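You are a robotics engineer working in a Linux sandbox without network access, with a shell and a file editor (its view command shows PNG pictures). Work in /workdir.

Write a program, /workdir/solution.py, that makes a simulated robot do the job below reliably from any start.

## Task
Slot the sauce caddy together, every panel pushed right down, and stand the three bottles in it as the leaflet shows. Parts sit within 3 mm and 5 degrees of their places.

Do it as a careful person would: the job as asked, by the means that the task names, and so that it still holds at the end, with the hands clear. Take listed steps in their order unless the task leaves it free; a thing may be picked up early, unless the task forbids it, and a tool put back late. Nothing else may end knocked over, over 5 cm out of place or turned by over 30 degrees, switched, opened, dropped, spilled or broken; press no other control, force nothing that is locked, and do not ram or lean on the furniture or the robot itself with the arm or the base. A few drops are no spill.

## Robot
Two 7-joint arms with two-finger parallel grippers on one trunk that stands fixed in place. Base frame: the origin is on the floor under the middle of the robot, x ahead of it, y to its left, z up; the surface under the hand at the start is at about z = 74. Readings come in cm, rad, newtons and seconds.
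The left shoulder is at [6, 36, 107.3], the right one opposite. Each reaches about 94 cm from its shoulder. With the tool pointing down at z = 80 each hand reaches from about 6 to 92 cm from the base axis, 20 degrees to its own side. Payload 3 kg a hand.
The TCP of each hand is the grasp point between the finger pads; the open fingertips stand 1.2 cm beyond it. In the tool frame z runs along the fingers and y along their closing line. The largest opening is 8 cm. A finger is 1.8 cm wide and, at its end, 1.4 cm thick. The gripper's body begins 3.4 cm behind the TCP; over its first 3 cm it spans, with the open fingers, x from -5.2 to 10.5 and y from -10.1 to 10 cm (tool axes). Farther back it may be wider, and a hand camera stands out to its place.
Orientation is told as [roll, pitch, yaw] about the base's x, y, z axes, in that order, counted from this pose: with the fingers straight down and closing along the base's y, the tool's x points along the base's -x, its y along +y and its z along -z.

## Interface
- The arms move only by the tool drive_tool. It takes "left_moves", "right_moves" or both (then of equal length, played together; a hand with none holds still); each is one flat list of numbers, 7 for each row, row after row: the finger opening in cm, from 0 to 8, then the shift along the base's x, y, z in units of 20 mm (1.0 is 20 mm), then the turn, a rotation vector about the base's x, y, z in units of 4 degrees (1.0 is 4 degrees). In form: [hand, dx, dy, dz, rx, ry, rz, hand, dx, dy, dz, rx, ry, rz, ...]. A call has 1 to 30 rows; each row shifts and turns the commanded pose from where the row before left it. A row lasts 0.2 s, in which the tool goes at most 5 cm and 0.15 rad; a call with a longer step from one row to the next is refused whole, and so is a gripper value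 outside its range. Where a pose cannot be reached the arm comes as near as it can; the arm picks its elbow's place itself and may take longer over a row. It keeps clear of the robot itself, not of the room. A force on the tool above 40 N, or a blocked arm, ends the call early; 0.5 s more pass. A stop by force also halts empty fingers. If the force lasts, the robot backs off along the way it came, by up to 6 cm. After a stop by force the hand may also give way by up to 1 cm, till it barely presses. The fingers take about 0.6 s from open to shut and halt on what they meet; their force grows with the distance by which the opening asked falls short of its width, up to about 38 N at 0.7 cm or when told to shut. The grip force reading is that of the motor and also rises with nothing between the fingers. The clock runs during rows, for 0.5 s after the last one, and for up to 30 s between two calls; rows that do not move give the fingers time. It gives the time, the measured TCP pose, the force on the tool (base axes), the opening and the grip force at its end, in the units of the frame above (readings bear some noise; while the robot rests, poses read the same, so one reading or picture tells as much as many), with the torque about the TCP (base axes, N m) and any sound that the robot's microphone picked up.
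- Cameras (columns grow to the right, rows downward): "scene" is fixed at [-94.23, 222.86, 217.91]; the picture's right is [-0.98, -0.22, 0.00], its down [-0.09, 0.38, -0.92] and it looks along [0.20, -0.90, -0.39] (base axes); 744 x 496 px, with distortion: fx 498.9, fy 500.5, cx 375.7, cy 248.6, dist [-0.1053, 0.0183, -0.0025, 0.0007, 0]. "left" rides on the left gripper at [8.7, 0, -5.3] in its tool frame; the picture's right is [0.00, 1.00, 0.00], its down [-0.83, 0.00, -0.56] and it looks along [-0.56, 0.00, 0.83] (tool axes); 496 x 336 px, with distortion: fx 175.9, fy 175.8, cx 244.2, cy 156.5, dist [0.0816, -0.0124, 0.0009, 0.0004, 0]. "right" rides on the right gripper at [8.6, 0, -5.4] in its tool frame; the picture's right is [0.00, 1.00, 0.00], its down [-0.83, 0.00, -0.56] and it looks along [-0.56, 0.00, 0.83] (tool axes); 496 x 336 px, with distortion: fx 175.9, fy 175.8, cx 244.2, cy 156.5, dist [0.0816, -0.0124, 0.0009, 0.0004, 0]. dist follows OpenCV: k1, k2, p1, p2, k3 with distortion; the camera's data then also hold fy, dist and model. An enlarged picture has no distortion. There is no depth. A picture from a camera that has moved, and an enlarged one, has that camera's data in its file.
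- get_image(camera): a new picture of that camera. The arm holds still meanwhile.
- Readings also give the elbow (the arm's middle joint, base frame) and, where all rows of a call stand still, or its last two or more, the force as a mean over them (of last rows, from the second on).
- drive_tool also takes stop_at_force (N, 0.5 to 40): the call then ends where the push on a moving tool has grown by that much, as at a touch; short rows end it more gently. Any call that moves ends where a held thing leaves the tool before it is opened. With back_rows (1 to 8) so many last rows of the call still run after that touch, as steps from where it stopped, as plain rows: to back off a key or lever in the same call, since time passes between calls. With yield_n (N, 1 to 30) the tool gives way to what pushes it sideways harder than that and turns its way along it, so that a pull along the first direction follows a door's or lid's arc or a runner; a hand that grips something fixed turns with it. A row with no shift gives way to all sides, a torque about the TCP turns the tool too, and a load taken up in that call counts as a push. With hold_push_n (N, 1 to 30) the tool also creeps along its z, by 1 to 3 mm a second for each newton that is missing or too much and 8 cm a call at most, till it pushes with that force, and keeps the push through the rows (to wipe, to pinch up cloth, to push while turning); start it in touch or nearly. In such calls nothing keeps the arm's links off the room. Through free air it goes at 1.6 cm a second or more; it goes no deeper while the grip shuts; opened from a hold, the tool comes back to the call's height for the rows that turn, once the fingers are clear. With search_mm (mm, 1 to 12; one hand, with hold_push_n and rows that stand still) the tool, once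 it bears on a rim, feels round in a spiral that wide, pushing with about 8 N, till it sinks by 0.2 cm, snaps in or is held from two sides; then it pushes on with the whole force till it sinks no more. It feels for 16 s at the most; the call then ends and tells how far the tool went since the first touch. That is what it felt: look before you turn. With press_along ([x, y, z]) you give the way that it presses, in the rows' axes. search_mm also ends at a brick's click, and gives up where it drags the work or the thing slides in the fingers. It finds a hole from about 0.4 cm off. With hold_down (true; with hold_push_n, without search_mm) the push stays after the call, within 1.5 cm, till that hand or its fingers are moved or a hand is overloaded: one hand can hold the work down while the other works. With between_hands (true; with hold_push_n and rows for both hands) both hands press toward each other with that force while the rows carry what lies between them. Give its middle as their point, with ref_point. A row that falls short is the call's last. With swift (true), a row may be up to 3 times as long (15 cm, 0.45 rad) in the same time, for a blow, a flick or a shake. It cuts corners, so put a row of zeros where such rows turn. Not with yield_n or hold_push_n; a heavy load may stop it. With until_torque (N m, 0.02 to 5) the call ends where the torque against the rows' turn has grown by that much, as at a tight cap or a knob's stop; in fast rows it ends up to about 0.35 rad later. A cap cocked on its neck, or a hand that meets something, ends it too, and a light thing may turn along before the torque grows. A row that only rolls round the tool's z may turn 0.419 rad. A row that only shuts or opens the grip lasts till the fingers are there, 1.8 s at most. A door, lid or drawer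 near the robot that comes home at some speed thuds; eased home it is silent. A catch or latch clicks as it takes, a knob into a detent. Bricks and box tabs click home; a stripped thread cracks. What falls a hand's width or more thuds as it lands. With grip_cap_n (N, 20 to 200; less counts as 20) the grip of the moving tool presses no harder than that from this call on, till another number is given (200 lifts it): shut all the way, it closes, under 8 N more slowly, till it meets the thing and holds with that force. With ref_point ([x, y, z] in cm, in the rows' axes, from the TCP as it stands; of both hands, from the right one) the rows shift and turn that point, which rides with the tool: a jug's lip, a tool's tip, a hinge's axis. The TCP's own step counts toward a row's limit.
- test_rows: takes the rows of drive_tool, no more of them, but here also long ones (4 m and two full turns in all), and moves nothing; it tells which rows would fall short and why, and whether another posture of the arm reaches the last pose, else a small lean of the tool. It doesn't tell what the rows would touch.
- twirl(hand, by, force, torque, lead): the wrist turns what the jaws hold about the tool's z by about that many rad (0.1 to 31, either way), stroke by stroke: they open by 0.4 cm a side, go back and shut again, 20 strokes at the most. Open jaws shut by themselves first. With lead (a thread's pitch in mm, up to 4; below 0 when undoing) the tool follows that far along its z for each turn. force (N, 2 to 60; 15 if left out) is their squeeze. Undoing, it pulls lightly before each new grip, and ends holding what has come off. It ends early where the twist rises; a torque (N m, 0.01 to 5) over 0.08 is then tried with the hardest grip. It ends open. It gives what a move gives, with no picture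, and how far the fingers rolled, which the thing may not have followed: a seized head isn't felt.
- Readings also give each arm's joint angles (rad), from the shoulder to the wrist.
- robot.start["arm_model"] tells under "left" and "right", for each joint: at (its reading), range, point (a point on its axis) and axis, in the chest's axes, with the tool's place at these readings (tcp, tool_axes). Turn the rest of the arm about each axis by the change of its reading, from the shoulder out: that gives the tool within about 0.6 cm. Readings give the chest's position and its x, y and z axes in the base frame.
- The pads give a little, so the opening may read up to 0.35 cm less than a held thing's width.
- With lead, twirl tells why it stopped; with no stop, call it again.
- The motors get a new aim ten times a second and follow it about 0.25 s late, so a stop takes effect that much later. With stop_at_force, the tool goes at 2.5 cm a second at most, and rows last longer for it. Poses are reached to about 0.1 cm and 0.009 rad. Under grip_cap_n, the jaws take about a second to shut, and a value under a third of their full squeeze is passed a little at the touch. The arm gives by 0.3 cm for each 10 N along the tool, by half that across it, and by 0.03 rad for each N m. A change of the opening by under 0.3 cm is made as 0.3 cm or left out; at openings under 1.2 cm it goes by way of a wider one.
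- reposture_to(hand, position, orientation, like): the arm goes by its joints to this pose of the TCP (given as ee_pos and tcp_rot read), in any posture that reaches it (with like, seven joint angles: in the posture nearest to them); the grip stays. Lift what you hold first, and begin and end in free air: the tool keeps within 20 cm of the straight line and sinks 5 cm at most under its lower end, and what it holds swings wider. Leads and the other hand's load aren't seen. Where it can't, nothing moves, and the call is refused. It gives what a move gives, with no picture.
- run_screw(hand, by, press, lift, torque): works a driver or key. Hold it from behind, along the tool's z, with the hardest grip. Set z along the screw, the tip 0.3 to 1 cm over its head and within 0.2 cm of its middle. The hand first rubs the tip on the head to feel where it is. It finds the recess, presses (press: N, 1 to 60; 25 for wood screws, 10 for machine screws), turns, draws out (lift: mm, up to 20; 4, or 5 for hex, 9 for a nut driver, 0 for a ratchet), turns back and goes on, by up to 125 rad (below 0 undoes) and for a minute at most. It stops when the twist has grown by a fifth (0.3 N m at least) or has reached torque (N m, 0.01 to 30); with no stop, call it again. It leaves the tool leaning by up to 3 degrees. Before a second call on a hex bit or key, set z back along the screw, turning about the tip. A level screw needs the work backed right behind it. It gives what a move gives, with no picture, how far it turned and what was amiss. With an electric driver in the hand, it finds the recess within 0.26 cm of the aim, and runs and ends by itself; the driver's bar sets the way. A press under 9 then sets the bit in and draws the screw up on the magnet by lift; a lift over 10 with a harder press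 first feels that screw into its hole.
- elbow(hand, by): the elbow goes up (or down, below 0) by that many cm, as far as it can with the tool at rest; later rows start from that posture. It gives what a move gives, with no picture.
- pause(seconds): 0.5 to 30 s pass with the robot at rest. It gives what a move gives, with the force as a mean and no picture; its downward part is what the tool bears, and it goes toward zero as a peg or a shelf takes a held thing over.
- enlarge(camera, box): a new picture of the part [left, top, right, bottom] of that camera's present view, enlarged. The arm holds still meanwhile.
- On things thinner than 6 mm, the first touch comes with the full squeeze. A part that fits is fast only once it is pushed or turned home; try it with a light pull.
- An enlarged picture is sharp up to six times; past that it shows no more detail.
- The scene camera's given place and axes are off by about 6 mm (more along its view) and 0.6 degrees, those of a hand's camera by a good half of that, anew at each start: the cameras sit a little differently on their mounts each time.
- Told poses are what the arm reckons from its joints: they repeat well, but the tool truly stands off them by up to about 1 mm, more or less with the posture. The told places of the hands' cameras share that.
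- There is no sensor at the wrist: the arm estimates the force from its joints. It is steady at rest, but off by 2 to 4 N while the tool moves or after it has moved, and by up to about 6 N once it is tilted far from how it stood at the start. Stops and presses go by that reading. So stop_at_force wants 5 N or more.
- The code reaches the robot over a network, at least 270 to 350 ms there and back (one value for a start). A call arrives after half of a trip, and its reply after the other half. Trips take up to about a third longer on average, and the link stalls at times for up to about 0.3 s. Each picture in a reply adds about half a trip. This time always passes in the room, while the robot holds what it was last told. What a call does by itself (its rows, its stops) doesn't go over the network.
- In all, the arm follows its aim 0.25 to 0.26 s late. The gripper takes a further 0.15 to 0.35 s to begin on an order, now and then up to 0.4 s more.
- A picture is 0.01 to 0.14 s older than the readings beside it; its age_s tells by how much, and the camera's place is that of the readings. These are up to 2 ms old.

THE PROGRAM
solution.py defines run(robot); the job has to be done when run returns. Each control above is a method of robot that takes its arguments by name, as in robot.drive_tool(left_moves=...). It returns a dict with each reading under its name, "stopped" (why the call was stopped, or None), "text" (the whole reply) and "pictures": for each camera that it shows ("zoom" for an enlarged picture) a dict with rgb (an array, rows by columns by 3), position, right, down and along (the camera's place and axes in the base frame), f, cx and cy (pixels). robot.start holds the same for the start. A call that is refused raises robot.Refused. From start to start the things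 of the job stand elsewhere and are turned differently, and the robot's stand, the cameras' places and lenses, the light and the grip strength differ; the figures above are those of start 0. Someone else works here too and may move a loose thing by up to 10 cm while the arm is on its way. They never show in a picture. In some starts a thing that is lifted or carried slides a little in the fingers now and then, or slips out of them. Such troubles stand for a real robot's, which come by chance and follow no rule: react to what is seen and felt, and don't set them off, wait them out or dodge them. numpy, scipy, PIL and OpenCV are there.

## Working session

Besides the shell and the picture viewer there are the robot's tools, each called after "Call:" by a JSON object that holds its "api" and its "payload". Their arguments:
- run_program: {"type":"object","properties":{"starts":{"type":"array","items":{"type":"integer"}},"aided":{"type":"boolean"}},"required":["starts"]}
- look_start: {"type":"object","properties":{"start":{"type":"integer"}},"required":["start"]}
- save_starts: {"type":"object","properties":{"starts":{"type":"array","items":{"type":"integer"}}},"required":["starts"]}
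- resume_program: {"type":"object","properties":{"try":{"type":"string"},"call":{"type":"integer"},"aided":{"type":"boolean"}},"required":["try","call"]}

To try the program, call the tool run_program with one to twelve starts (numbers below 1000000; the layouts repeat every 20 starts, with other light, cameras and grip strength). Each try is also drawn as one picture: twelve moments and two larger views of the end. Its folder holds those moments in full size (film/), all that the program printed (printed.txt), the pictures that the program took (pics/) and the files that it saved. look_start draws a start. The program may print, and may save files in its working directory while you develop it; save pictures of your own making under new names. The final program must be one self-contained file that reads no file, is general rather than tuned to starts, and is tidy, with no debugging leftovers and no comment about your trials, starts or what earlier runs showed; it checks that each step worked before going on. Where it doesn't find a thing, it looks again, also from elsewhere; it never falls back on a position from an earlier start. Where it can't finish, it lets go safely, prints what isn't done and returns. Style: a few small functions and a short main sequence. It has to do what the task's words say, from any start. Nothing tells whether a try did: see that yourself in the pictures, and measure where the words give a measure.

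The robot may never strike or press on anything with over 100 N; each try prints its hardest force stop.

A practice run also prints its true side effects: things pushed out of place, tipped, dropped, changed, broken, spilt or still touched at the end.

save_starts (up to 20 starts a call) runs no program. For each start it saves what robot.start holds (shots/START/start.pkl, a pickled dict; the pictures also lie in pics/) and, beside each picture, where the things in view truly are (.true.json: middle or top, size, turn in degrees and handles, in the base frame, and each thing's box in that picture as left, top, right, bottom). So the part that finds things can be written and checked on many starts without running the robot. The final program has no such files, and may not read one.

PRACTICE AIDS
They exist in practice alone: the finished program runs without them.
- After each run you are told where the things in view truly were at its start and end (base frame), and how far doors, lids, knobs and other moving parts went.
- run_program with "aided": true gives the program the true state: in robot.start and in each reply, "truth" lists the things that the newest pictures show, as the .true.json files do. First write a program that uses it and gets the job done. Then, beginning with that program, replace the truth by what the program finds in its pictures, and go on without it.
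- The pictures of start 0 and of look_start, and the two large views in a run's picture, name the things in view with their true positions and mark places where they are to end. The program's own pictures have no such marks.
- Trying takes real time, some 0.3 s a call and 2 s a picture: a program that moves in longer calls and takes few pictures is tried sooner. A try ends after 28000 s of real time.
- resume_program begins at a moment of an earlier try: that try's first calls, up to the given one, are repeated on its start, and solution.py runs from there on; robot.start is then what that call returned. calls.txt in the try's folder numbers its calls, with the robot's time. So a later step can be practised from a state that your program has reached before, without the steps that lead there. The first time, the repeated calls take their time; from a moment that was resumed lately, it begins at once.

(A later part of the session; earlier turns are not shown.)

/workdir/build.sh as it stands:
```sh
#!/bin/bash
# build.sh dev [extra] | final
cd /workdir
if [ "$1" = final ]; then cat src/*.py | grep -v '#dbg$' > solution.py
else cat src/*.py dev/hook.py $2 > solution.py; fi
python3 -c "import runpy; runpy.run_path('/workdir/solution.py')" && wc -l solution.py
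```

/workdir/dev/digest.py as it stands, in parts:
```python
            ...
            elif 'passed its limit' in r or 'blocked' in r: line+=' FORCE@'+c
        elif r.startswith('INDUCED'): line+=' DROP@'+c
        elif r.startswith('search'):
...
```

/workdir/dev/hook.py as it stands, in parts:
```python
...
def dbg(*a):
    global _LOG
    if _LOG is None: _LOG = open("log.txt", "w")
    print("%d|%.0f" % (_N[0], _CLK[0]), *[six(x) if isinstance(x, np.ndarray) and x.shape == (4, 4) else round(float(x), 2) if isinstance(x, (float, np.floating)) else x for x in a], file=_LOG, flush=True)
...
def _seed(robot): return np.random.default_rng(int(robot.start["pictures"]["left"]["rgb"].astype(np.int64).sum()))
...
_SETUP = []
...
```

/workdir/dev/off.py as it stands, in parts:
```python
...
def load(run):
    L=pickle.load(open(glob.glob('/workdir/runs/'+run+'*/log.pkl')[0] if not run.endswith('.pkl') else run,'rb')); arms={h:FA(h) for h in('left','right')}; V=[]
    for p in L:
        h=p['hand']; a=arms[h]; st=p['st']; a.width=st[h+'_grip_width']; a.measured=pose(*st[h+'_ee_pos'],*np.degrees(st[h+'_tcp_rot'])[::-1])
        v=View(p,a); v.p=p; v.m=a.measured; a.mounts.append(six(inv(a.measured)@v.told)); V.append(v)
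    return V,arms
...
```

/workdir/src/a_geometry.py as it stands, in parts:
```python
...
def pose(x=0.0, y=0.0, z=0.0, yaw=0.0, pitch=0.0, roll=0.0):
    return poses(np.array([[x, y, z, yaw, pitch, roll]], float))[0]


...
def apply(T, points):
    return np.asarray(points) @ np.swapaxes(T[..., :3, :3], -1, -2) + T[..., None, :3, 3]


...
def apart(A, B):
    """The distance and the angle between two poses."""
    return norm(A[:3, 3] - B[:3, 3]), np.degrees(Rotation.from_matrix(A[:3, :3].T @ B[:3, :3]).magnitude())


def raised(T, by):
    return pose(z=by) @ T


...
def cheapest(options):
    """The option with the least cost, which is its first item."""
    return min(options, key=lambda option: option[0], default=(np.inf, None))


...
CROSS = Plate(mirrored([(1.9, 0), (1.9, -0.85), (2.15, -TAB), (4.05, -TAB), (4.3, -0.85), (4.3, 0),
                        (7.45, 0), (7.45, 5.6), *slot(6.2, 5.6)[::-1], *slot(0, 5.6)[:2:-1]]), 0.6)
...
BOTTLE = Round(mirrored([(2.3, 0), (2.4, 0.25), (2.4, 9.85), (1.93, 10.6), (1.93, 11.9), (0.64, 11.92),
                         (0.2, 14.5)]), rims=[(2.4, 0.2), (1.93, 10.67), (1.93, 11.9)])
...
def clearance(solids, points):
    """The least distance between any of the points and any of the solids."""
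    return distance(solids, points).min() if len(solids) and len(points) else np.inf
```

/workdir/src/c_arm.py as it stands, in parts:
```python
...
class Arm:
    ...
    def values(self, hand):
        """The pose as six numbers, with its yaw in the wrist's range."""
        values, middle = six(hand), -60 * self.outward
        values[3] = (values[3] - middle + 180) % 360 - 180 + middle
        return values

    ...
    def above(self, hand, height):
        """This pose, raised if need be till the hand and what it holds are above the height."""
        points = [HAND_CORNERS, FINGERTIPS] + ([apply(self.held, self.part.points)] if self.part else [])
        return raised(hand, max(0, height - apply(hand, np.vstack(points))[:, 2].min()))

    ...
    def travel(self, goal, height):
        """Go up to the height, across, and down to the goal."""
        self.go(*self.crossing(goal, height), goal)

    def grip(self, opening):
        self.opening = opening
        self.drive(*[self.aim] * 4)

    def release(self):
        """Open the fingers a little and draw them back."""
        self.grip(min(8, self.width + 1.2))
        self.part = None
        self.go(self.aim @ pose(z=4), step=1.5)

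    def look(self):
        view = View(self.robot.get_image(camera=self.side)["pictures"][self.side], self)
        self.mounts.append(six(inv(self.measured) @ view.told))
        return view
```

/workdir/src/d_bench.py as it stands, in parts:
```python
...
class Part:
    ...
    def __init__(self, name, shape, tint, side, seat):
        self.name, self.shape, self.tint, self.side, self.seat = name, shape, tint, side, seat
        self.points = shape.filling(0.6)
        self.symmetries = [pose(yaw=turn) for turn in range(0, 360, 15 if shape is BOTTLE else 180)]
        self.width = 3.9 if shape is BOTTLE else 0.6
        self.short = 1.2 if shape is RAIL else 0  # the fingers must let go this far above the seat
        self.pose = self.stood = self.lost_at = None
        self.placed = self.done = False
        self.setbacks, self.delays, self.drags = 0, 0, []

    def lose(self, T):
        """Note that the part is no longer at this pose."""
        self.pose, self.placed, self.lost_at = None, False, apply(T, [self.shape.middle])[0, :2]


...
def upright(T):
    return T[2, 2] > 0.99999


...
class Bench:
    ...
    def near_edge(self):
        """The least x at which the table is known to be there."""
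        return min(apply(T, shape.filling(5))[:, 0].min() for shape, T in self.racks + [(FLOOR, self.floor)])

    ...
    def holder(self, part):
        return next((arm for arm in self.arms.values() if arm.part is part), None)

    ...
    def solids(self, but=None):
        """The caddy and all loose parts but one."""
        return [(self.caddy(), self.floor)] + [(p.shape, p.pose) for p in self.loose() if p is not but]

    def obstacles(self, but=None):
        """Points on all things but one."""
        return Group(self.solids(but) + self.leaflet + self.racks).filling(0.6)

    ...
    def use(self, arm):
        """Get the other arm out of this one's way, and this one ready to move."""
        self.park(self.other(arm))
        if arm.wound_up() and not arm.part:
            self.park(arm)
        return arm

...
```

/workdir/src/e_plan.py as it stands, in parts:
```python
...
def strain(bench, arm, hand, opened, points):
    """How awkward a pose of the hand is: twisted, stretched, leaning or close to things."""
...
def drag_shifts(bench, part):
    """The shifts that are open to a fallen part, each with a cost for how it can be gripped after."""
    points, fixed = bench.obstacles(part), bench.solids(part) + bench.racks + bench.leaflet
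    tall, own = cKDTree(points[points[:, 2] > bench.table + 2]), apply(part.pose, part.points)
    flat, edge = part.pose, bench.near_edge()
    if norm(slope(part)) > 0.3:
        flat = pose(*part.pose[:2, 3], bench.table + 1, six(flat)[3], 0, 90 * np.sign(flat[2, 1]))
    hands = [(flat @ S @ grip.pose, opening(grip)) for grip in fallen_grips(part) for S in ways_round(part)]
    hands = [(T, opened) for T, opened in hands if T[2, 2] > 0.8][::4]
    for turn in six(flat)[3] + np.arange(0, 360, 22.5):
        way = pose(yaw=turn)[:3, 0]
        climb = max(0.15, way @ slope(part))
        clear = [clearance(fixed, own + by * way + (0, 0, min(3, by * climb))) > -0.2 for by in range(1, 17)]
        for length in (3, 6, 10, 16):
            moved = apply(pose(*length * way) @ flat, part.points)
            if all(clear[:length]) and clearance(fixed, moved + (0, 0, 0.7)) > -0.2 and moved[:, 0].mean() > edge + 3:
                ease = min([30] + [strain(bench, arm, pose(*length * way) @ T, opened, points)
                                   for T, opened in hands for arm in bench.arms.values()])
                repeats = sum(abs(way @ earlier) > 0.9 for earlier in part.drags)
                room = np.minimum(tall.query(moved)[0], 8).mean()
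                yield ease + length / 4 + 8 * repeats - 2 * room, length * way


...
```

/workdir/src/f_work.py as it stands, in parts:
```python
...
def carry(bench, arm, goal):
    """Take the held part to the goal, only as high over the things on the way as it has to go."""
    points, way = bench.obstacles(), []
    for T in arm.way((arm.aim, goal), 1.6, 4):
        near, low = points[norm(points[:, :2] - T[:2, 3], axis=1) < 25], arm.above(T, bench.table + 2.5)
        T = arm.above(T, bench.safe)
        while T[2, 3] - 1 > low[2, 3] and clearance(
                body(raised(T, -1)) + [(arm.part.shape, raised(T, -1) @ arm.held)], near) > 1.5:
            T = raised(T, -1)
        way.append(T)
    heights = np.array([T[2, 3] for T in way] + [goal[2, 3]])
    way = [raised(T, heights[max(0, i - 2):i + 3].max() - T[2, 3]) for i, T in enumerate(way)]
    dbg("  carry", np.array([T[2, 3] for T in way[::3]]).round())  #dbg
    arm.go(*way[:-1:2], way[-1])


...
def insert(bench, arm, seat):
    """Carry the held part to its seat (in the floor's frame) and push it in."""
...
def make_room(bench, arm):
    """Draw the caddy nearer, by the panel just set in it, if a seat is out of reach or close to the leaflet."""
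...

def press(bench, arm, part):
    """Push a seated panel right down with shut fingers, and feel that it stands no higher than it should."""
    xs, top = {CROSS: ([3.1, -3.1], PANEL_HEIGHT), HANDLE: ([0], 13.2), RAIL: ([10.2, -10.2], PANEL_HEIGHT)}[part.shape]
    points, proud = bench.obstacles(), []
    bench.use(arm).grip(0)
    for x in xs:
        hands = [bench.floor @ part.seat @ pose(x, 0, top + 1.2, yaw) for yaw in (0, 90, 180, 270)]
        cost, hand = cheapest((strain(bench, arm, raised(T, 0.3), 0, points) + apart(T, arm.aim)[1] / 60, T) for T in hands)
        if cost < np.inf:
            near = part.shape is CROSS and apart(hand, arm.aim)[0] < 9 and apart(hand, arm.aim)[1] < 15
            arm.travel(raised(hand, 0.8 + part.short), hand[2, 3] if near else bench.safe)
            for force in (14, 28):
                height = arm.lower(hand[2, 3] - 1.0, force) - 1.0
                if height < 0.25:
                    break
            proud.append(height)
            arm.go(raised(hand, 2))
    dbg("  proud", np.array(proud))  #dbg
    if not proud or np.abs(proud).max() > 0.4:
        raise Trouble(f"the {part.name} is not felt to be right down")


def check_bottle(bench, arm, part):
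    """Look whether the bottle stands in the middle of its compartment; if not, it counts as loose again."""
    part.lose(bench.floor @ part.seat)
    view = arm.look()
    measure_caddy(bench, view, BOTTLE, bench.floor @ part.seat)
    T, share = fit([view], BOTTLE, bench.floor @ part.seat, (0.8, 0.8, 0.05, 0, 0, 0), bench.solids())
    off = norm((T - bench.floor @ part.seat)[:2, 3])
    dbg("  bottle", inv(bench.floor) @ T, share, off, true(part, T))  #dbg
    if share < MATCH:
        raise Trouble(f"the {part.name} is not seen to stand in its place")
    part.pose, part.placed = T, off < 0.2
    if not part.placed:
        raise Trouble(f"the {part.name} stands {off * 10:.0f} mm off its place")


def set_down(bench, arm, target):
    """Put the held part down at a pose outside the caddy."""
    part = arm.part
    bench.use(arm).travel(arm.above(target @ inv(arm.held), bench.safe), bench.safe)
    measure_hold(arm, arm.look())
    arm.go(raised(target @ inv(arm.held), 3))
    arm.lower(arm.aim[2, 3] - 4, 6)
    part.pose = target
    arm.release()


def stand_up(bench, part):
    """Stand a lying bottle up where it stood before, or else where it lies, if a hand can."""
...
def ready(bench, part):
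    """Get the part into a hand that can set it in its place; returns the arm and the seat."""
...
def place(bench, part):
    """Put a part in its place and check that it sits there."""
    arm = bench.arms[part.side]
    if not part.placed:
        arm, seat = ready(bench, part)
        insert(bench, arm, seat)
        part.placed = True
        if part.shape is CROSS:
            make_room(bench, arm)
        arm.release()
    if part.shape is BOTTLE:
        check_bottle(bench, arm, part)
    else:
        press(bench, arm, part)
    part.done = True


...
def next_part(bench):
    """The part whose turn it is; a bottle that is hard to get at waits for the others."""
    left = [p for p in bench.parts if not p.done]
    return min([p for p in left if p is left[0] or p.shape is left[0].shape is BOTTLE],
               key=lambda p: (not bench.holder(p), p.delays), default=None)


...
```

```bash
cd /workdir; cat dev/seg.sh; cat dev/mont.py | head -30; grep -n "pic 9[0-9] " runs/023_start40/log.txt | head -12; grep -n "leaflet" runs/023_start40/log.txt | head; python3 - <<'E'
import pickle,numpy as np
L=pickle.load(open('/workdir/runs/023_start40/log.pkl','rb'))
last=None
for i,p in enumerate(L):
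    for t in p['truth']:
        if 'leaflet' in t['name']:
            c=(tuple(t['centre']),t.get('yaw',t.get('turn')),t.get('tilt'),tuple(t.get('size',())))
            if c!=last: print(i,p['tag'],c)
            last=c
E
```

```text
#!/bin/bash
# seg.sh RUN FROM TO : compact log between call numbers
awk -F'|' -v a=$2 -v b=$3 '$1+0>=a && $1+0<=b' /workdir/runs/$1/log.txt | grep -v "  pic \|  review" | sed "s/  */ /g; s/\[ /[/g; s/ \]/]/g; s/{'stop_at_force': \([0-9]*\)}/f\1/; s/STOP stopped in row \([0-9]*\) ([a-z ]*): the force on the tool changed.*/TOUCH\1/; s/STOP stopped in row \([0-9]*\) ([a-z ]*): the held thing left[^[]*/LEFT\1 /; s/drive //" | cut -c1-${4:-190}
import sys,pickle,cv2,numpy as np
def mont(ims,cols,scale=1.0,out='/tmp/a.png',labels=None):
    ims=[cv2.resize(i,None,fx=scale,fy=scale,interpolation=cv2.INTER_CUBIC if scale>1 else cv2.INTER_AREA) for i in ims]
    H=max(i.shape[0] for i in ims);W=max(i.shape[1] for i in ims)
    rows=(len(ims)+cols-1)//cols
    M=np.zeros((rows*H,cols*W,3),np.uint8)
    for k,i in enumerate(ims):
        r,c=divmod(k,cols); M[r*H:r*H+i.shape[0],c*W:c*W+i.shape[1]]=i
        if labels: cv2.putText(M,str(labels[k]),(c*W+3,r*H+14),cv2.FONT_HERSHEY_SIMPLEX,.45,(0,255,0),1)
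    cv2.imwrite(out,M[:,:,::-1])
if __name__=='__main__':
    L=pickle.load(open(sys.argv[1],'rb'))
    idx=eval(sys.argv[2]) if len(sys.argv)>2 and sys.argv[2]!='-' else range(len(L))
    cols=int(sys.argv[3]) if len(sys.argv)>3 else 3
    sc=float(sys.argv[4]) if len(sys.argv)>4 else 1
    mont([L[i]['rgb'] for i in idx],cols,sc,labels=['%d %s'%(i,L[i].get('tag','')) for i in idx])
479:378|741   pic 90 right
495:389|794   pic 91 right
497:392|797   pic 92 right
499:395|800   pic 93 right
501:398|803   pic 94 right
503:401|806   pic 95 right
505:404|810   pic 96 right
522:417|866   pic 97 right
524:420|869   pic 98 right
526:423|872   pic 99 right
19:22|32 leaflet [ 81.95  -5.55  74.2  -96.85   0.64 -29.39] 0.9
2 c10 ((91.3, -6.9, 87.3), -97.0, 0, (42.0, 19.3, 26.5))
97 c417 ((96.8, -6.3, 87.3), -89.0, 0, (42.0, 19.3, 26.5))
103 c442 ((96.8, -6.3, 87.3), -88.0, 0, (42.0, 19.3, 26.5))
```

```bash
cd /workdir; dev/seg.sh 023_start40 404 418 220; python3 dev/mont.py runs/023_start40/log.pkl "[94,95,96,97,100,101]" 3 1.0
```

```text
404|810 floor [63.08 -1.13 74.61 -165.52 -0. 0.] 0.68
404|810 search side rail [67.22 -14.2 74.4 11.27 2.23 84.27] 0.71 False [0.79 0.71 0.58 0.51 0.51] [0.02 -0.17 0.12] t87
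404|810 drag right [62.9 -16.99 76.27 90. -0. 0.] [9. 0. 0.]
405|845 r 22 [62.89 -17.08 79.38] [90.01 0.29 0.] F [0.9, -1.0, -0.9] w 0.0 34.5 
406|848 r 14 f6 [62.93 -17.04 76.6] [90.01 0.29 0.] F [0.5, -0.6, -2.2] w 0.0 35.4 TOUCH10
407|850 r 4 {'hold_push_n': 8, 'press_along': [0, 0, -1]} [64.47 -17.03 76.54] [89.9 0.29 0.] F [-1.0, -0.9, 7.8] w 0.0 34.7 
408|851 r 4 {'hold_push_n': 8, 'press_along': [0, 0, -1]} [65.91 -17.03 76.51] [89.9 0.4 0.17] F [-3.6, -0.2, 7.9] w 0.0 35.4 
409|853 r 4 {'hold_push_n': 8, 'press_along': [0, 0, -1]} [67.44 -17.03 76.44] [89.9 0.29 -0.17] F [-2.0, 0.3, 8.5] w 0.0 34.8 
410|855 r 4 {'hold_push_n': 8, 'press_along': [0, 0, -1]} [68.96 -17.04 76.37] [90.01 0.29 -0.11] F [-0.1, 0.2, 4.8] w 0.0 34.8 
411|856 r 4 {'hold_push_n': 8, 'press_along': [0, 0, -1]} [70.6 -17.05 75.84] [90.01 0.11 -0.11] F [0.5, -1.1, 6.3] w 0.0 34.6 
412|858 r 4 {'hold_push_n': 8, 'press_along': [0, 0, -1]} [72. -17.07 75.84] [90.01 0.17 0.] F [-4.2, -1.7, 9.2] w 0.0 34.9 
413|859 r 3 [71.96 -17.15 78.42] [90.01 0.29 0.] F [0.8, -1.1, -1.8] w 0.0 34.8 
414|860 r 1 [71.94 -17.02 78.82] [90.01 0.29 0.] F [0.8, -0.5, -0.9] w 0.0 34.8 
416|866 r 20 [66.88 -4.83 96.] [-15.01 -10.31 0.17] F [-0.2, -2.1, -0.9] w 0.0 34.8 
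```

View /tmp/a.png

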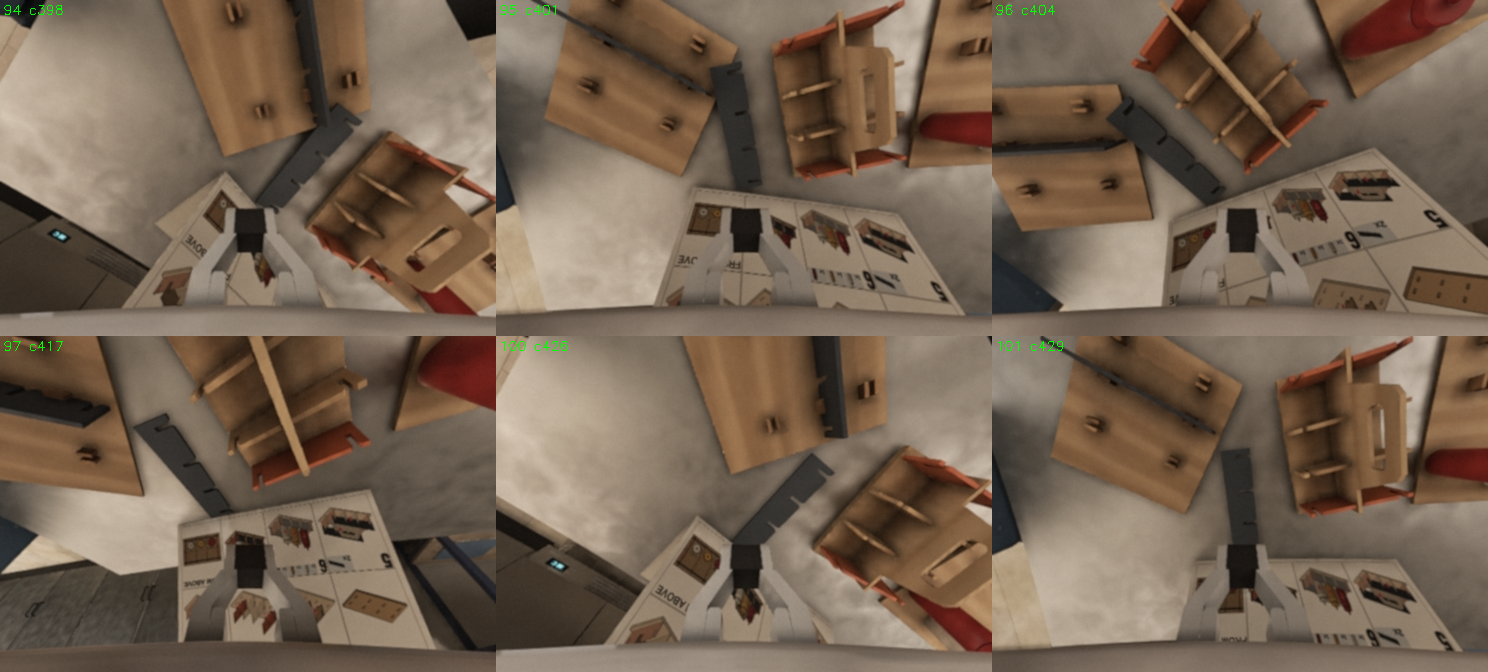

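```bash
cd /workdir; cp -r src dev/src_v4; python3 - <<'E'
import re
def sub(f,a,b):
    s=open(f).read(); assert s.count(a)==1,(f,a,s.count(a)); open(f,'w').write(s.replace(a,b))
E_='src/e_plan.py'; F='src/f_work.py'; D='src/d_bench.py'
sub(E_,'''    points, fixed = bench.obstacles(part), bench.solids(part) + bench.racks + bench.leaflet
    tall, own = cKDTree(points[points[:, 2] > bench.table + 2]), apply(part.pose, part.points)
    flat, edge = part.pose, bench.near_edge()
''','''    points, fixed = bench.obstacles(part), bench.solids(part) + bench.racks
    tall, own = cKDTree(points[points[:, 2] > bench.table + 2]), apply(part.pose, part.points)
    flat, edge, margin = part.pose, bench.near_edge(), np.clip(clearance(bench.leaflet, own) - 0.1, 0.3, 2)
''')
sub(E_,'''        clear = [clearance(fixed, own + by * way + (0, 0, min(3, by * climb))) > -0.2 for by in range(1, 17)]
''','''        clear = [clearance(fixed, own + by * way + (0, 0, min(3, by * climb))) > -0.2
                 and clearance(bench.leaflet, own + by * way) > margin for by in range(1, 17)]
''')
sub(F,"arm.above(T, bench.table + 2.5)","arm.above(T, bench.table + 3.4)")
sub(F,'''def press(bench, arm, part):''','''def press(bench, part):''')
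sub(F,'''    bench.use(arm).grip(0)
    for x in xs:
        hands = [bench.floor @ part.seat @ pose(x, 0, top + 1.2, yaw) for yaw in (0, 90, 180, 270)]
        cost, hand = cheapest((strain(bench, arm, raised(T, 0.3), 0, points) + apart(T, arm.aim)[1] / 60, T) for T in hands)
        if cost < np.inf:
''','''    for x in xs:
        hands = [bench.floor @ part.seat @ pose(x, 0, top + 1.2, yaw) for yaw in (0, 90, 180, 270)]
        cost, arm, hand = cheapest((strain(bench, arm, raised(T, 0.3), 0, points) + apart(T, arm.aim)[1] / 60
                                    + 10 * (arm.side != part.side), arm, T)
                                   for T in hands for arm in bench.arms.values())
        if cost < np.inf:
            if bench.use(arm).opening:
                arm.grip(0)
''')
sub(F,'''def check_bottle(bench, arm, part):
    """Look whether the bottle stands in the middle of its compartment; if not, it counts as loose again."""
    part.lose(bench.floor @ part.seat)
    view = arm.look()
''','''def check_bottle(bench, part):
    """Look whether the bottle stands in the middle of its compartment; if not, it counts as loose again."""
    arm = bench.use(bench.arms[part.side])
    arm.opening = part.width + 1.2
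    arm.travel(bench.floor @ part.lookout, bench.safe)
    part.lose(bench.floor @ part.seat)
    view = arm.look()
''')
sub(F,'''    arm = bench.arms[part.side]
    if not part.placed:
        arm, seat = ready(bench, part)
        insert(bench, arm, seat)
        part.placed = True
        if part.shape is CROSS:
            make_room(bench, arm)
        arm.release()
    if part.shape is BOTTLE:
        check_bottle(bench, arm, part)
    else:
        press(bench, arm, part)
    part.done = True
''','''    if not part.placed:
        arm, seat = ready(bench, part)
        for other in bench.parts:  # bottles stand loose, so each is checked anew once another has come near
            other.done &= other.shape is not BOTTLE
        insert(bench, arm, seat)
        part.placed, part.side = True, arm.side
        if part.shape is CROSS:
            make_room(bench, arm)
        part.lookout = inv(bench.floor) @ arm.aim @ pose(z=4)
        arm.release()
    if part.shape is BOTTLE:
        check_bottle(bench, part)
    else:
        press(bench, part)
    part.done = True
''')
sub(F,"key=lambda p: (not bench.holder(p), p.delays), default=None)","key=lambda p: (not bench.holder(p), p.placed, p.delays), default=None)")
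sub(D,"self.pose = self.stood = self.lost_at = None","self.pose = self.stood = self.lost_at = self.lookout = None")
E
grep -n "press(\|check_bottle(" src/*.py dev/*.py | grep -v src_v
```

```text
src/f_work.py:173:def press(bench, part):
src/f_work.py:198:def check_bottle(bench, part):
src/f_work.py:326:        check_bottle(bench, part)
src/f_work.py:328:        press(bench, part)
```

```bash
cd /workdir; python3 - <<'E'
def sub(f,a,b):
    s=open(f).read(); assert s.count(a)==1,(f,a,s.count(a)); open(f,'w').write(s.replace(a,b))
F='src/f_work.py'
sub(F,'''    arm.opening = part.width + 1.2
    arm.travel(bench.floor @ part.lookout, bench.safe)
''','''    arm.travel(arm.above(bench.floor @ part.lookout, bench.safe), bench.safe)
''')
sub(F,'''    if not proud or np.abs(proud).max() > 0.4:
''','''    if not proud or np.abs(proud).max() > 0.4:
        part.lose(bench.floor @ part.seat)
        bench.caddy_lost = True
''')
E
cat > dev/x_move.py <<'E'

_PLAN = {}
def _setup(robot):
    rng = _seed(robot)
    def shift():
        a, r = rng.uniform(0, 2 * np.pi), rng.uniform(3, 10)
        return r * np.cos(a), r * np.sin(a), rng.uniform(-20, 20)
    _PLAN["take", int(rng.integers(7, 10))] = shift()
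    _PLAN["take", int(rng.integers(0, 7))] = shift()
    _PLAN["carry", 0] = shift()
    _PLAN[str(rng.choice(["carry", "carry", "press"])), int(rng.integers(1, 7))] = shift()
    _PLAN["carry", int(rng.integers(7, 10))] = shift()
    dbg("moves", {k: np.round(v).tolist() for k, v in _PLAN.items()})
_SETUP.append(_setup)
def _shifted(T, key):
    if key not in _PLAN: return T
    x, y, yaw = _PLAN.pop(key); dbg("MOVED", key, np.array([x, y, yaw]))
    return pose(x, y) @ T @ pose(yaw=yaw)
_carry, _take, _press = carry, take, press
def carry(bench, arm, goal):
    T = _shifted(bench.floor, ("carry", bench.parts.index(arm.part)))
    goal = T @ inv(bench.floor) @ goal; bench.floor = T
    _carry(bench, arm, goal)
def take(bench, arm, part, grip, solids):
    if upright(part.pose): part.pose = _shifted(part.pose, ("take", bench.parts.index(part)))
    _take(bench, arm, part, grip, solids)
def press(bench, part):
    bench.floor = _shifted(bench.floor, ("press", bench.parts.index(part)))
    _press(bench, part)
E
python3 - <<'E'
f='/workdir/dev/digest.py'; s=open(f).read()
s=s.replace("        elif r.startswith('INDUCED')","        elif r.startswith('MOVED'): line+=' MOVED@%s%s'%(c,re.sub(r\"[' ]+\",' ',re.sub(r'\\.\\d*','',r[6:])))\n        elif r.startswith('find_caddy') and name: line+=' fc'+r.split()[-1]\n        elif r.startswith('INDUCED')")
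open(f,'w').write(s)
E
./build.sh dev dev/x_move.py
```

```text
1707 solution.py
```

Call:
{"api": "run_program", "payload": {"starts": [50,51,52,53,54,55], "aided": true}}

```text
start 50: the program ran to its end; ended at 1048 s after 420 calls; force stops 0; side effects: none; picture: runs/027_start50/film.png
truly, at the start (base frame, cm): caddy floor middle [63.4, 6.5, 74.7], turned -92.0 degrees; end panel middle [51.0, 40.3, 78.2], turned -90.0 degrees; divider panel middle [51.0, 31.1, 78.2], turned -90.0 degrees; divider panel middle [51.0, 26.5, 78.2], turned -90.0 degrees; end panel middle [51.0, 35.7, 78.2], turned -90.0 degrees; side rail middle [52.4, -23.2, 77.7], turned -85.0 degrees; side rail middle [58.3, -22.7, 77.7], turned -85.0 degrees; handle panel middle [66.3, -21.9, 81.5], turned -85.0 degrees; ketchup bottle middle [64.2, 24.0, 82.1], turned 35.0 degrees; mustard bottle middle [64.0, 44.8, 82.1], turned 42.0 degrees; mayonnaise bottle middle [68.5, 33.5, 82.1], turned -90.0 degrees; caddy divider board middle [57.5, 33.4, 75.4], turned -90.0 degrees; caddy rail board middle [62.3, -22.3, 75.2], turned -85.0 degrees
truly, at the end (base frame, cm): caddy floor middle [63.4, 7.5, 74.7], turned -93.0 degrees; end panel middle [62.8, -2.6, 77.6], turned -93.0 degrees; divider panel middle [63.2, 4.1, 77.6], turned -93.0 degrees; divider panel middle [63.6, 10.9, 77.6], turned -93.0 degrees; end panel middle [64.0, 17.7, 77.6], turned 87.0 degrees; side rail middle [69.6, 7.2, 78.2], turned -93.0 degrees; side rail middle [57.2, 7.9, 78.2], turned -93.0 degrees; handle panel middle [63.4, 7.6, 82.0], turned -93.0 degrees; ketchup bottle middle [46.3, 4.0, 81.2], turned 82.0 degrees; mustard bottle middle [64.1, 44.8, 82.1], turned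 42.0 degrees; mayonnaise bottle middle [68.5, 33.5, 82.1], turned -90.0 degrees; caddy divider board middle [57.5, 33.5, 75.4], turned -90.0 degrees; dehumidifier fan middle [73.0, -74.0, 91.0], turned to -0.0 degrees (shut 0.0, open 360.0)
truly, parts that move: dehumidifier fan turns from 0 (shut) to 360 (open) degrees: -0 at the start, -0 to -0 on the way, -0 at the end
Setback: the caddy is no longer where it was.
Setback: the handle panel is no longer where it was.
Setback: the caddy is no longer where it was.
Setback: the caddy is no longer where it was.
Setback: the caddy's floor is not to be seen.
Setback: the caddy's floor is not to be seen.
Setback: the caddy's floor is not to be seen.
Setback: the caddy's floor is not to be seen.
Setback: the caddy's floor is not to be seen.
Setback: the caddy's floor is not to be seen.
Setback: the caddy's floor is not to be seen.
Stopped: eight tries at the ketchup bottle failed. Not done: ketchup bottle, mustard bottle, mayonnaise bottle

start 51: the program ran to its end; ended at 1074 s after 431 calls; force stops 0; side effects: none; picture: runs/027_start51/film.png
truly, at the start (base frame, cm): caddy floor middle [60.0, -5.4, 74.7], turned -89.0 degrees; end panel middle [48.8, 30.7, 78.2], turned -93.0 degrees; divider panel middle [48.3, 21.5, 78.2], turned -93.0 degrees; divider panel middle [48.1, 16.9, 78.2], turned -93.0 degrees; end panel middle [48.5, 26.1, 78.2], turned -93.0 degrees; side rail middle [47.0, -33.0, 77.7], turned -105.0 degrees; side rail middle [52.8, -34.6, 77.7], turned -105.0 degrees; handle panel middle [60.6, -36.6, 81.5], turned -105.0 degrees; ketchup bottle middle [61.2, 13.1, 82.1], turned -49.0 degrees; mustard bottle middle [69.1, 34.0, 82.1], turned 147.0 degrees;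 mayonnaise bottle middle [65.9, 23.0, 82.1], turned -93.0 degrees; caddy divider board middle [54.9, 23.5, 75.4], turned -93.0 degrees; caddy rail board middle [56.7, -35.6, 75.2], turned -105.0 degrees; sauce caddy leaflet middle [86.8, -3.2, 87.3], turned -97.0 degrees
truly, at the end (base frame, cm): caddy floor middle [60.2, -5.3, 74.7], turned -89.0 degrees; end panel middle [60.0, 4.8, 77.6], turned 91.0 degrees; divider panel middle [60.2, -2.0, 77.6], turned -89.0 degrees; divider panel middle [60.3, -8.8, 77.6], turned -89.0 degrees; end panel middle [60.5, -15.6, 77.6], turned -89.0 degrees; side rail middle [66.4, -5.2, 78.2], turned -89.0 degrees; side rail middle [54.0, -5.5, 78.2], turned -89.0 degrees; handle panel middle [60.3, -5.4, 82.0], turned -89.0 degrees; ketchup bottle middle [61.1, 48.2, 81.2], turned -8.0 degrees; mustard bottle middle [69.1, 34.0, 82.1], turned 147.0 degrees; mayonnaise bottle middle [65.9, 23.0, 82.1], turned -93.0 degrees; caddy rail board middle [56.6, -35.6, 75.2], turned -105.0 degrees; caddy divider board middle [54.9, 23.5, 75.4], turned -93.0 degrees; dehumidifier fan middle [68.0, -84.0, 91.0], turned to -0.0 degrees (shut 0.0, open 360.0)
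truly, parts that move: dehumidifier fan turns from 0 (shut) to 360 (open) degrees: -0 at the start, -0 to -0 on the way, -0 at the end
Setback: the caddy is no longer where it was.
Setback: the caddy is no longer where it was.
Setback: the side rail is no longer where it was.
Setback: the caddy is no longer where it was.
Setback: the caddy's floor is not to be seen.
Setback: the caddy's floor is not to be seen.
Setback: the caddy's floor is not to be seen.
Setback: the caddy's floor is not to be seen.
Setback: the caddy's floor is not to be seen.
Setback: the caddy's floor is not to be seen.
Setback: the caddy's floor is not to be seen.
Stopped: eight tries at the ketchup bottle failed. Not done: ketchup bottle, mustard bottle, mayonnaise bottle

start 52: the program ran to its end; ended at 1006 s after 486 calls; force stops 1, the hardest at 40 N; side effects: none; picture: runs/027_start52/film.png
truly, at the start (base frame, cm): caddy floor middle [53.3, 5.6, 74.7], turned -88.0 degrees; end panel middle [43.6, 40.2, 78.2], turned -88.0 degrees; divider panel middle [43.9, 31.0, 78.2], turned -88.0 degrees; divider panel middle [44.1, 26.4, 78.2], turned -88.0 degrees; end panel middle [43.8, 35.6, 78.2], turned -88.0 degrees; side rail middle [42.5, -21.3, 77.7], turned -89.0 degrees; side rail middle [48.5, -21.1, 77.7], turned -89.0 degrees; handle panel middle [56.5, -20.9, 81.5], turned -89.0 degrees; ketchup bottle middle [57.5, 24.1, 82.1], turned 111.0 degrees; mustard bottle middle [53.5, 55.0, 76.4], turned -178.0 degrees; mayonnaise bottle middle [61.3, 33.9, 82.1], turned -88.0 degrees; caddy rail board middle [52.5, -21.0, 75.2], turned -89.0 degrees; caddy divider board middle [50.3, 33.5, 75.4], turned -88.0 degrees; sauce caddy leaflet middle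 [85.0, 9.4, 87.3], turned -89.0 degrees
truly, at the end (base frame, cm): caddy floor middle [53.4, 5.5, 74.7], turned -88.0 degrees; end panel middle [53.8, -4.7, 77.6], turned -88.0 degrees; divider panel middle [53.2, 8.9, 77.6], turned -88.0 degrees; divider panel middle [53.5, 2.1, 77.6], turned -88.0 degrees; end panel middle [52.9, 15.7, 77.6], turned -88.0 degrees; side rail middle [59.5, 5.7, 78.2], turned -88.0 degrees; side rail middle [47.2, 5.2, 78.2], turned -88.0 degrees; handle panel middle [53.3, 5.5, 82.0], turned -88.0 degrees; ketchup bottle middle [50.1, 12.1, 82.6], turned 74.0 degrees; mustard bottle middle [50.4, 5.2, 82.6], turned 74.0 degrees; mayonnaise bottle middle [50.5, -1.4, 82.6], turned -146.0 degrees; dehumidifier fan middle [63.0, -74.0, 91.0], turned to -0.0 degrees (shut 0.0, open 360.0); caddy divider board middle [50.3, 33.5, 75.4], turned -88.0 degrees
truly, parts that move: dehumidifier fan turns from 0 (shut) to 360 (open) degrees: -0 at the start, -0 to -0 on the way, -0 at the end
Setback: the caddy is no longer where it was.
Setback: the left hand was stopped on its way.
Setback: the end panel is no longer where it was.
Setback: the side rail is not felt to be right down.
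Setback: the ketchup bottle is no longer where it was.
Setback: the caddy is no longer where it was.

start 53: the program ran to its end; ended at 1190 s after 507 calls; force stops 0; side effects: none; picture: runs/027_start53/film.png
truly, at the start (base frame, cm): caddy floor middle [54.9, -4.0, 74.7], turned 87.0 degrees; end panel middle [43.5, 30.9, 78.2], turned -90.0 degrees; divider panel middle [43.5, 21.7, 78.2], turned -90.0 degrees; divider panel middle [43.5, 17.1, 78.2], turned -90.0 degrees; end panel middle [43.5, 26.3, 78.2], turned -90.0 degrees; side rail middle [40.0, -30.6, 77.7], turned -114.0 degrees; side rail middle [45.5, -33.0, 77.7], turned -114.0 degrees; handle panel middle [52.8, -36.3, 81.5], turned -114.0 degrees; ketchup bottle middle [58.0, 15.8, 82.1], turned -122.0 degrees; mustard bottle middle [55.0, 46.3, 76.4], turned 1.0 degrees; mayonnaise bottle middle [61.0, 24.0, 82.1], turned -90.0 degrees; sauce caddy leaflet middle [79.0, -3.9, 87.3], turned -93.0 degrees; caddy divider board middle [50.0, 24.0, 75.4], turned -90.0 degrees; caddy rail board middle [49.1, -34.7, 75.2], turned -114.0 degrees
truly, at the end (base frame, cm): caddy floor middle [55.0, -4.0, 74.7], turned 87.0 degrees; end panel middle [54.5, -14.2, 77.6], turned -93.0 degrees; divider panel middle [55.2, -0.6, 77.6], turned -93.0 degrees; divider panel middle [54.8, -7.4, 77.6], turned -93.0 degrees; end panel middle [55.5, 6.2, 77.6], turned -93.0 degrees; side rail middle [61.2, -4.3, 78.2], turned 87.0 degrees; side rail middle [48.8, -3.7, 78.2], turned -93.0 degrees; handle panel middle [55.0, -4.0, 82.0], turned -93.0 degrees; ketchup bottle middle [37.0, 48.3, 81.2], turned -78.0 degrees; mustard bottle middle [55.0, 46.3, 76.4], turned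 1.0 degrees; mayonnaise bottle middle [61.0, 23.7, 82.1], turned -89.0 degrees; caddy rail board middle [48.9, -34.5, 75.2], turned -114.0 degrees; dehumidifier fan middle [63.0, -84.0, 91.0], turned to -0.0 degrees (shut 0.0, open 360.0); caddy divider board middle [50.0, 23.6, 75.4], turned -89.0 degrees
truly, parts that move: dehumidifier fan turns from 0 (shut) to 360 (open) degrees: -0 at the start, -0 to -0 on the way, -0 at the end
Setback: the caddy is no longer where it was.
Setback: the end panel is no longer where it was.
Setback: the caddy is no longer where it was.
Setback: the left hand was stopped on its way.
Setback: the caddy is no longer where it was.
Setback: the caddy's floor is not to be seen.
Setback: the caddy's floor is not to be seen.
Setback: the caddy's floor is not to be seen.
Setback: the caddy's floor is not to be seen.
Setback: the caddy's floor is not to be seen.
Setback: the caddy's floor is not to be seen.
Setback: the caddy's floor is not to be seen.
Stopped: eight tries at the ketchup bottle failed. Not done: ketchup bottle, mustard bottle, mayonnaise bottle

start 54: the program ran to its end; ended at 1093 s after 441 calls; force stops 0; side effects: sc red on the floor; picture: runs/027_start54/film.png
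truly, at the start (base frame, cm): caddy floor middle [57.5, -0.2, 74.7], turned 176.0 degrees; end panel middle [47.8, 34.6, 78.2], turned -91.0 degrees; divider panel middle [47.7, 25.4, 78.2], turned -91.0 degrees; divider panel middle [47.6, 20.8, 78.2], turned -91.0 degrees; end panel middle [47.8, 30.0, 78.2], turned -91.0 degrees; side rail middle [47.3, -26.8, 77.7], turned -93.0 degrees; side rail middle [53.3, -27.1, 77.7], turned -93.0 degrees; handle panel middle [61.3, -27.6, 81.5], turned -93.0 degrees; ketchup bottle middle [64.9, 16.9, 82.1], turned 143.0 degrees; mustard bottle middle [69.5, 38.8, 82.1], turned -172.0 degrees; mayonnaise bottle middle [65.2, 27.5, 82.1], turned -91.0 degrees; caddy rail board middle [57.3, -27.3, 75.2], turned -93.0 degrees; caddy divider board middle [54.2, 27.6, 75.4], turned -91.0 degrees
truly, at the end (base frame, cm): caddy floor middle [56.7, -0.1, 74.7], turned 176.0 degrees; end panel middle [66.9, -0.9, 77.6], turned 176.0 degrees; divider panel middle [53.3, 0.1, 77.6], turned 176.0 degrees; divider panel middle [60.1, -0.4, 77.6], turned 176.0 degrees; end panel middle [46.6, 0.6, 77.7], turned 176.0 degrees; side rail middle [57.2, 6.0, 78.2], turned 176.0 degrees; side rail middle [56.3, -6.3, 78.2], turned 176.0 degrees; handle panel middle [56.8, -0.1, 82.0], turned 176.0 degrees; ketchup bottle middle [60.8, -52.2, 2.4], turned -47.0 degrees; mustard bottle middle [69.6, 38.9, 82.1], turned -172.0 degrees; mayonnaise bottle middle [65.2, 27.6, 82.1], turned -91.0 degrees; dehumidifier fan middle [68.0, -79.0, 91.0], turned to -0.0 degrees (shut 0.0, open 360.0); caddy divider board middle [54.2, 27.8, 75.4], turned -91.0 degrees; caddy rail board middle [57.3, -27.3, 75.2], turned -93.0 degrees
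truly, parts that move: dehumidifier fan turns from 0 (shut) to 360 (open) degrees: -0 at the start, -0 to -0 on the way, -0 at the end
Setback: the caddy is no longer where it was.
Setback: the divider panel is no longer where it was.
Setback: the end panel is not felt to be right down.
Setback: the caddy is no longer where it was.
Setback: the caddy's floor is not to be seen.
Setback: the caddy's floor is not to be seen.
Setback: the caddy's floor is not to be seen.
Setback: the caddy's floor is not to be seen.
Setback: the caddy's floor is not to be seen.
Setback: the caddy's floor is not to be seen.
Setback: the caddy's floor is not to be seen.
Stopped: eight tries at the ketchup bottle failed. Not done: ketchup bottle, mustard bottle, mayonnaise bottle

start 55: the program ran to its end; ended at 1261 s after 503 calls; force stops 0; side effects: none; picture: runs/027_start55/film.png
truly, at the start (base frame, cm): caddy floor middle [58.9, -6.2, 74.7], turned -100.0 degrees; end panel middle [48.5, 30.9, 78.2], turned -90.0 degrees; divider panel middle [48.5, 21.7, 78.2], turned -90.0 degrees; divider panel middle [48.5, 17.1, 78.2], turned -90.0 degrees; end panel middle [48.5, 26.3, 78.2], turned -90.0 degrees; side rail middle [49.2, -35.7, 77.7], turned -89.0 degrees; side rail middle [55.2, -35.6, 77.7], turned -89.0 degrees; handle panel middle [63.2, -35.5, 81.5], turned -89.0 degrees; ketchup bottle middle [62.1, 14.2, 82.1], turned -47.0 degrees; mustard bottle middle [80.5, 41.2, 76.4], turned -61.0 degrees; mayonnaise bottle middle [66.0, 24.0, 82.1], turned -90.0 degrees; caddy rail board middle [59.2, -35.5, 75.2], turned -89.0 degrees; caddy divider board middle [55.0, 24.0, 75.4], turned -90.0 degrees; sauce caddy leaflet middle [87.5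, -4.1, 87.3], turned -89.0 degrees
truly, at the end (base frame, cm): caddy floor middle [57.8, -5.7, 74.7], turned -107.0 degrees; end panel middle [54.8, -15.5, 77.7], turned -107.0 degrees; divider panel middle [58.8, -2.4, 77.6], turned -107.0 degrees; divider panel middle [56.8, -8.9, 77.6], turned -107.0 degrees; end panel middle [60.8, 4.1, 77.6], turned -107.0 degrees; side rail middle [63.7, -7.5, 78.2], turned -107.0 degrees; side rail middle [51.9, -3.9, 78.2], turned -107.0 degrees; handle panel middle [57.8, -5.7, 82.0], turned -107.0 degrees; ketchup bottle middle [56.8, 1.7, 82.6], turned -16.0 degrees; mustard bottle middle [72.2, -16.0, 76.4], turned -90.0 degrees; mayonnaise bottle middle [66.0, 23.9, 82.1], turned -90.0 degrees; caddy rail board middle [59.2, -35.5, 75.2], turned -89.0 degrees; caddy divider board middle [55.0, 23.8, 75.4], turned -90.0 degrees; dehumidifier fan middle [68.0, -84.0, 91.0], turned to -0.0 degrees (shut 0.0, open 360.0)
truly, parts that move: dehumidifier fan turns from 0 (shut) to 360 (open) degrees: -0 at the start, -0 to -0 on the way, -0 at the end
Setback: the caddy is no longer where it was.
Setback: the divider panel is not felt to be right down.
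Setback: the side rail is no longer where it was.
Setback: the caddy is no longer where it was.
Setback: the caddy's floor is not to be seen.
Setback: the caddy's floor is not to be seen.
Setback: the caddy's floor is not to be seen.
Setback: the caddy's floor is not to be seen.
Setback: the caddy's floor is not to be seen.
Setback: the caddy's floor is not to be seen.
Setback: the caddy's floor is not to be seen.
Stopped: eight tries at the mustard bottle failed. Not done: ketchup bottle, mustard bottle, mayonnaise bottle
```

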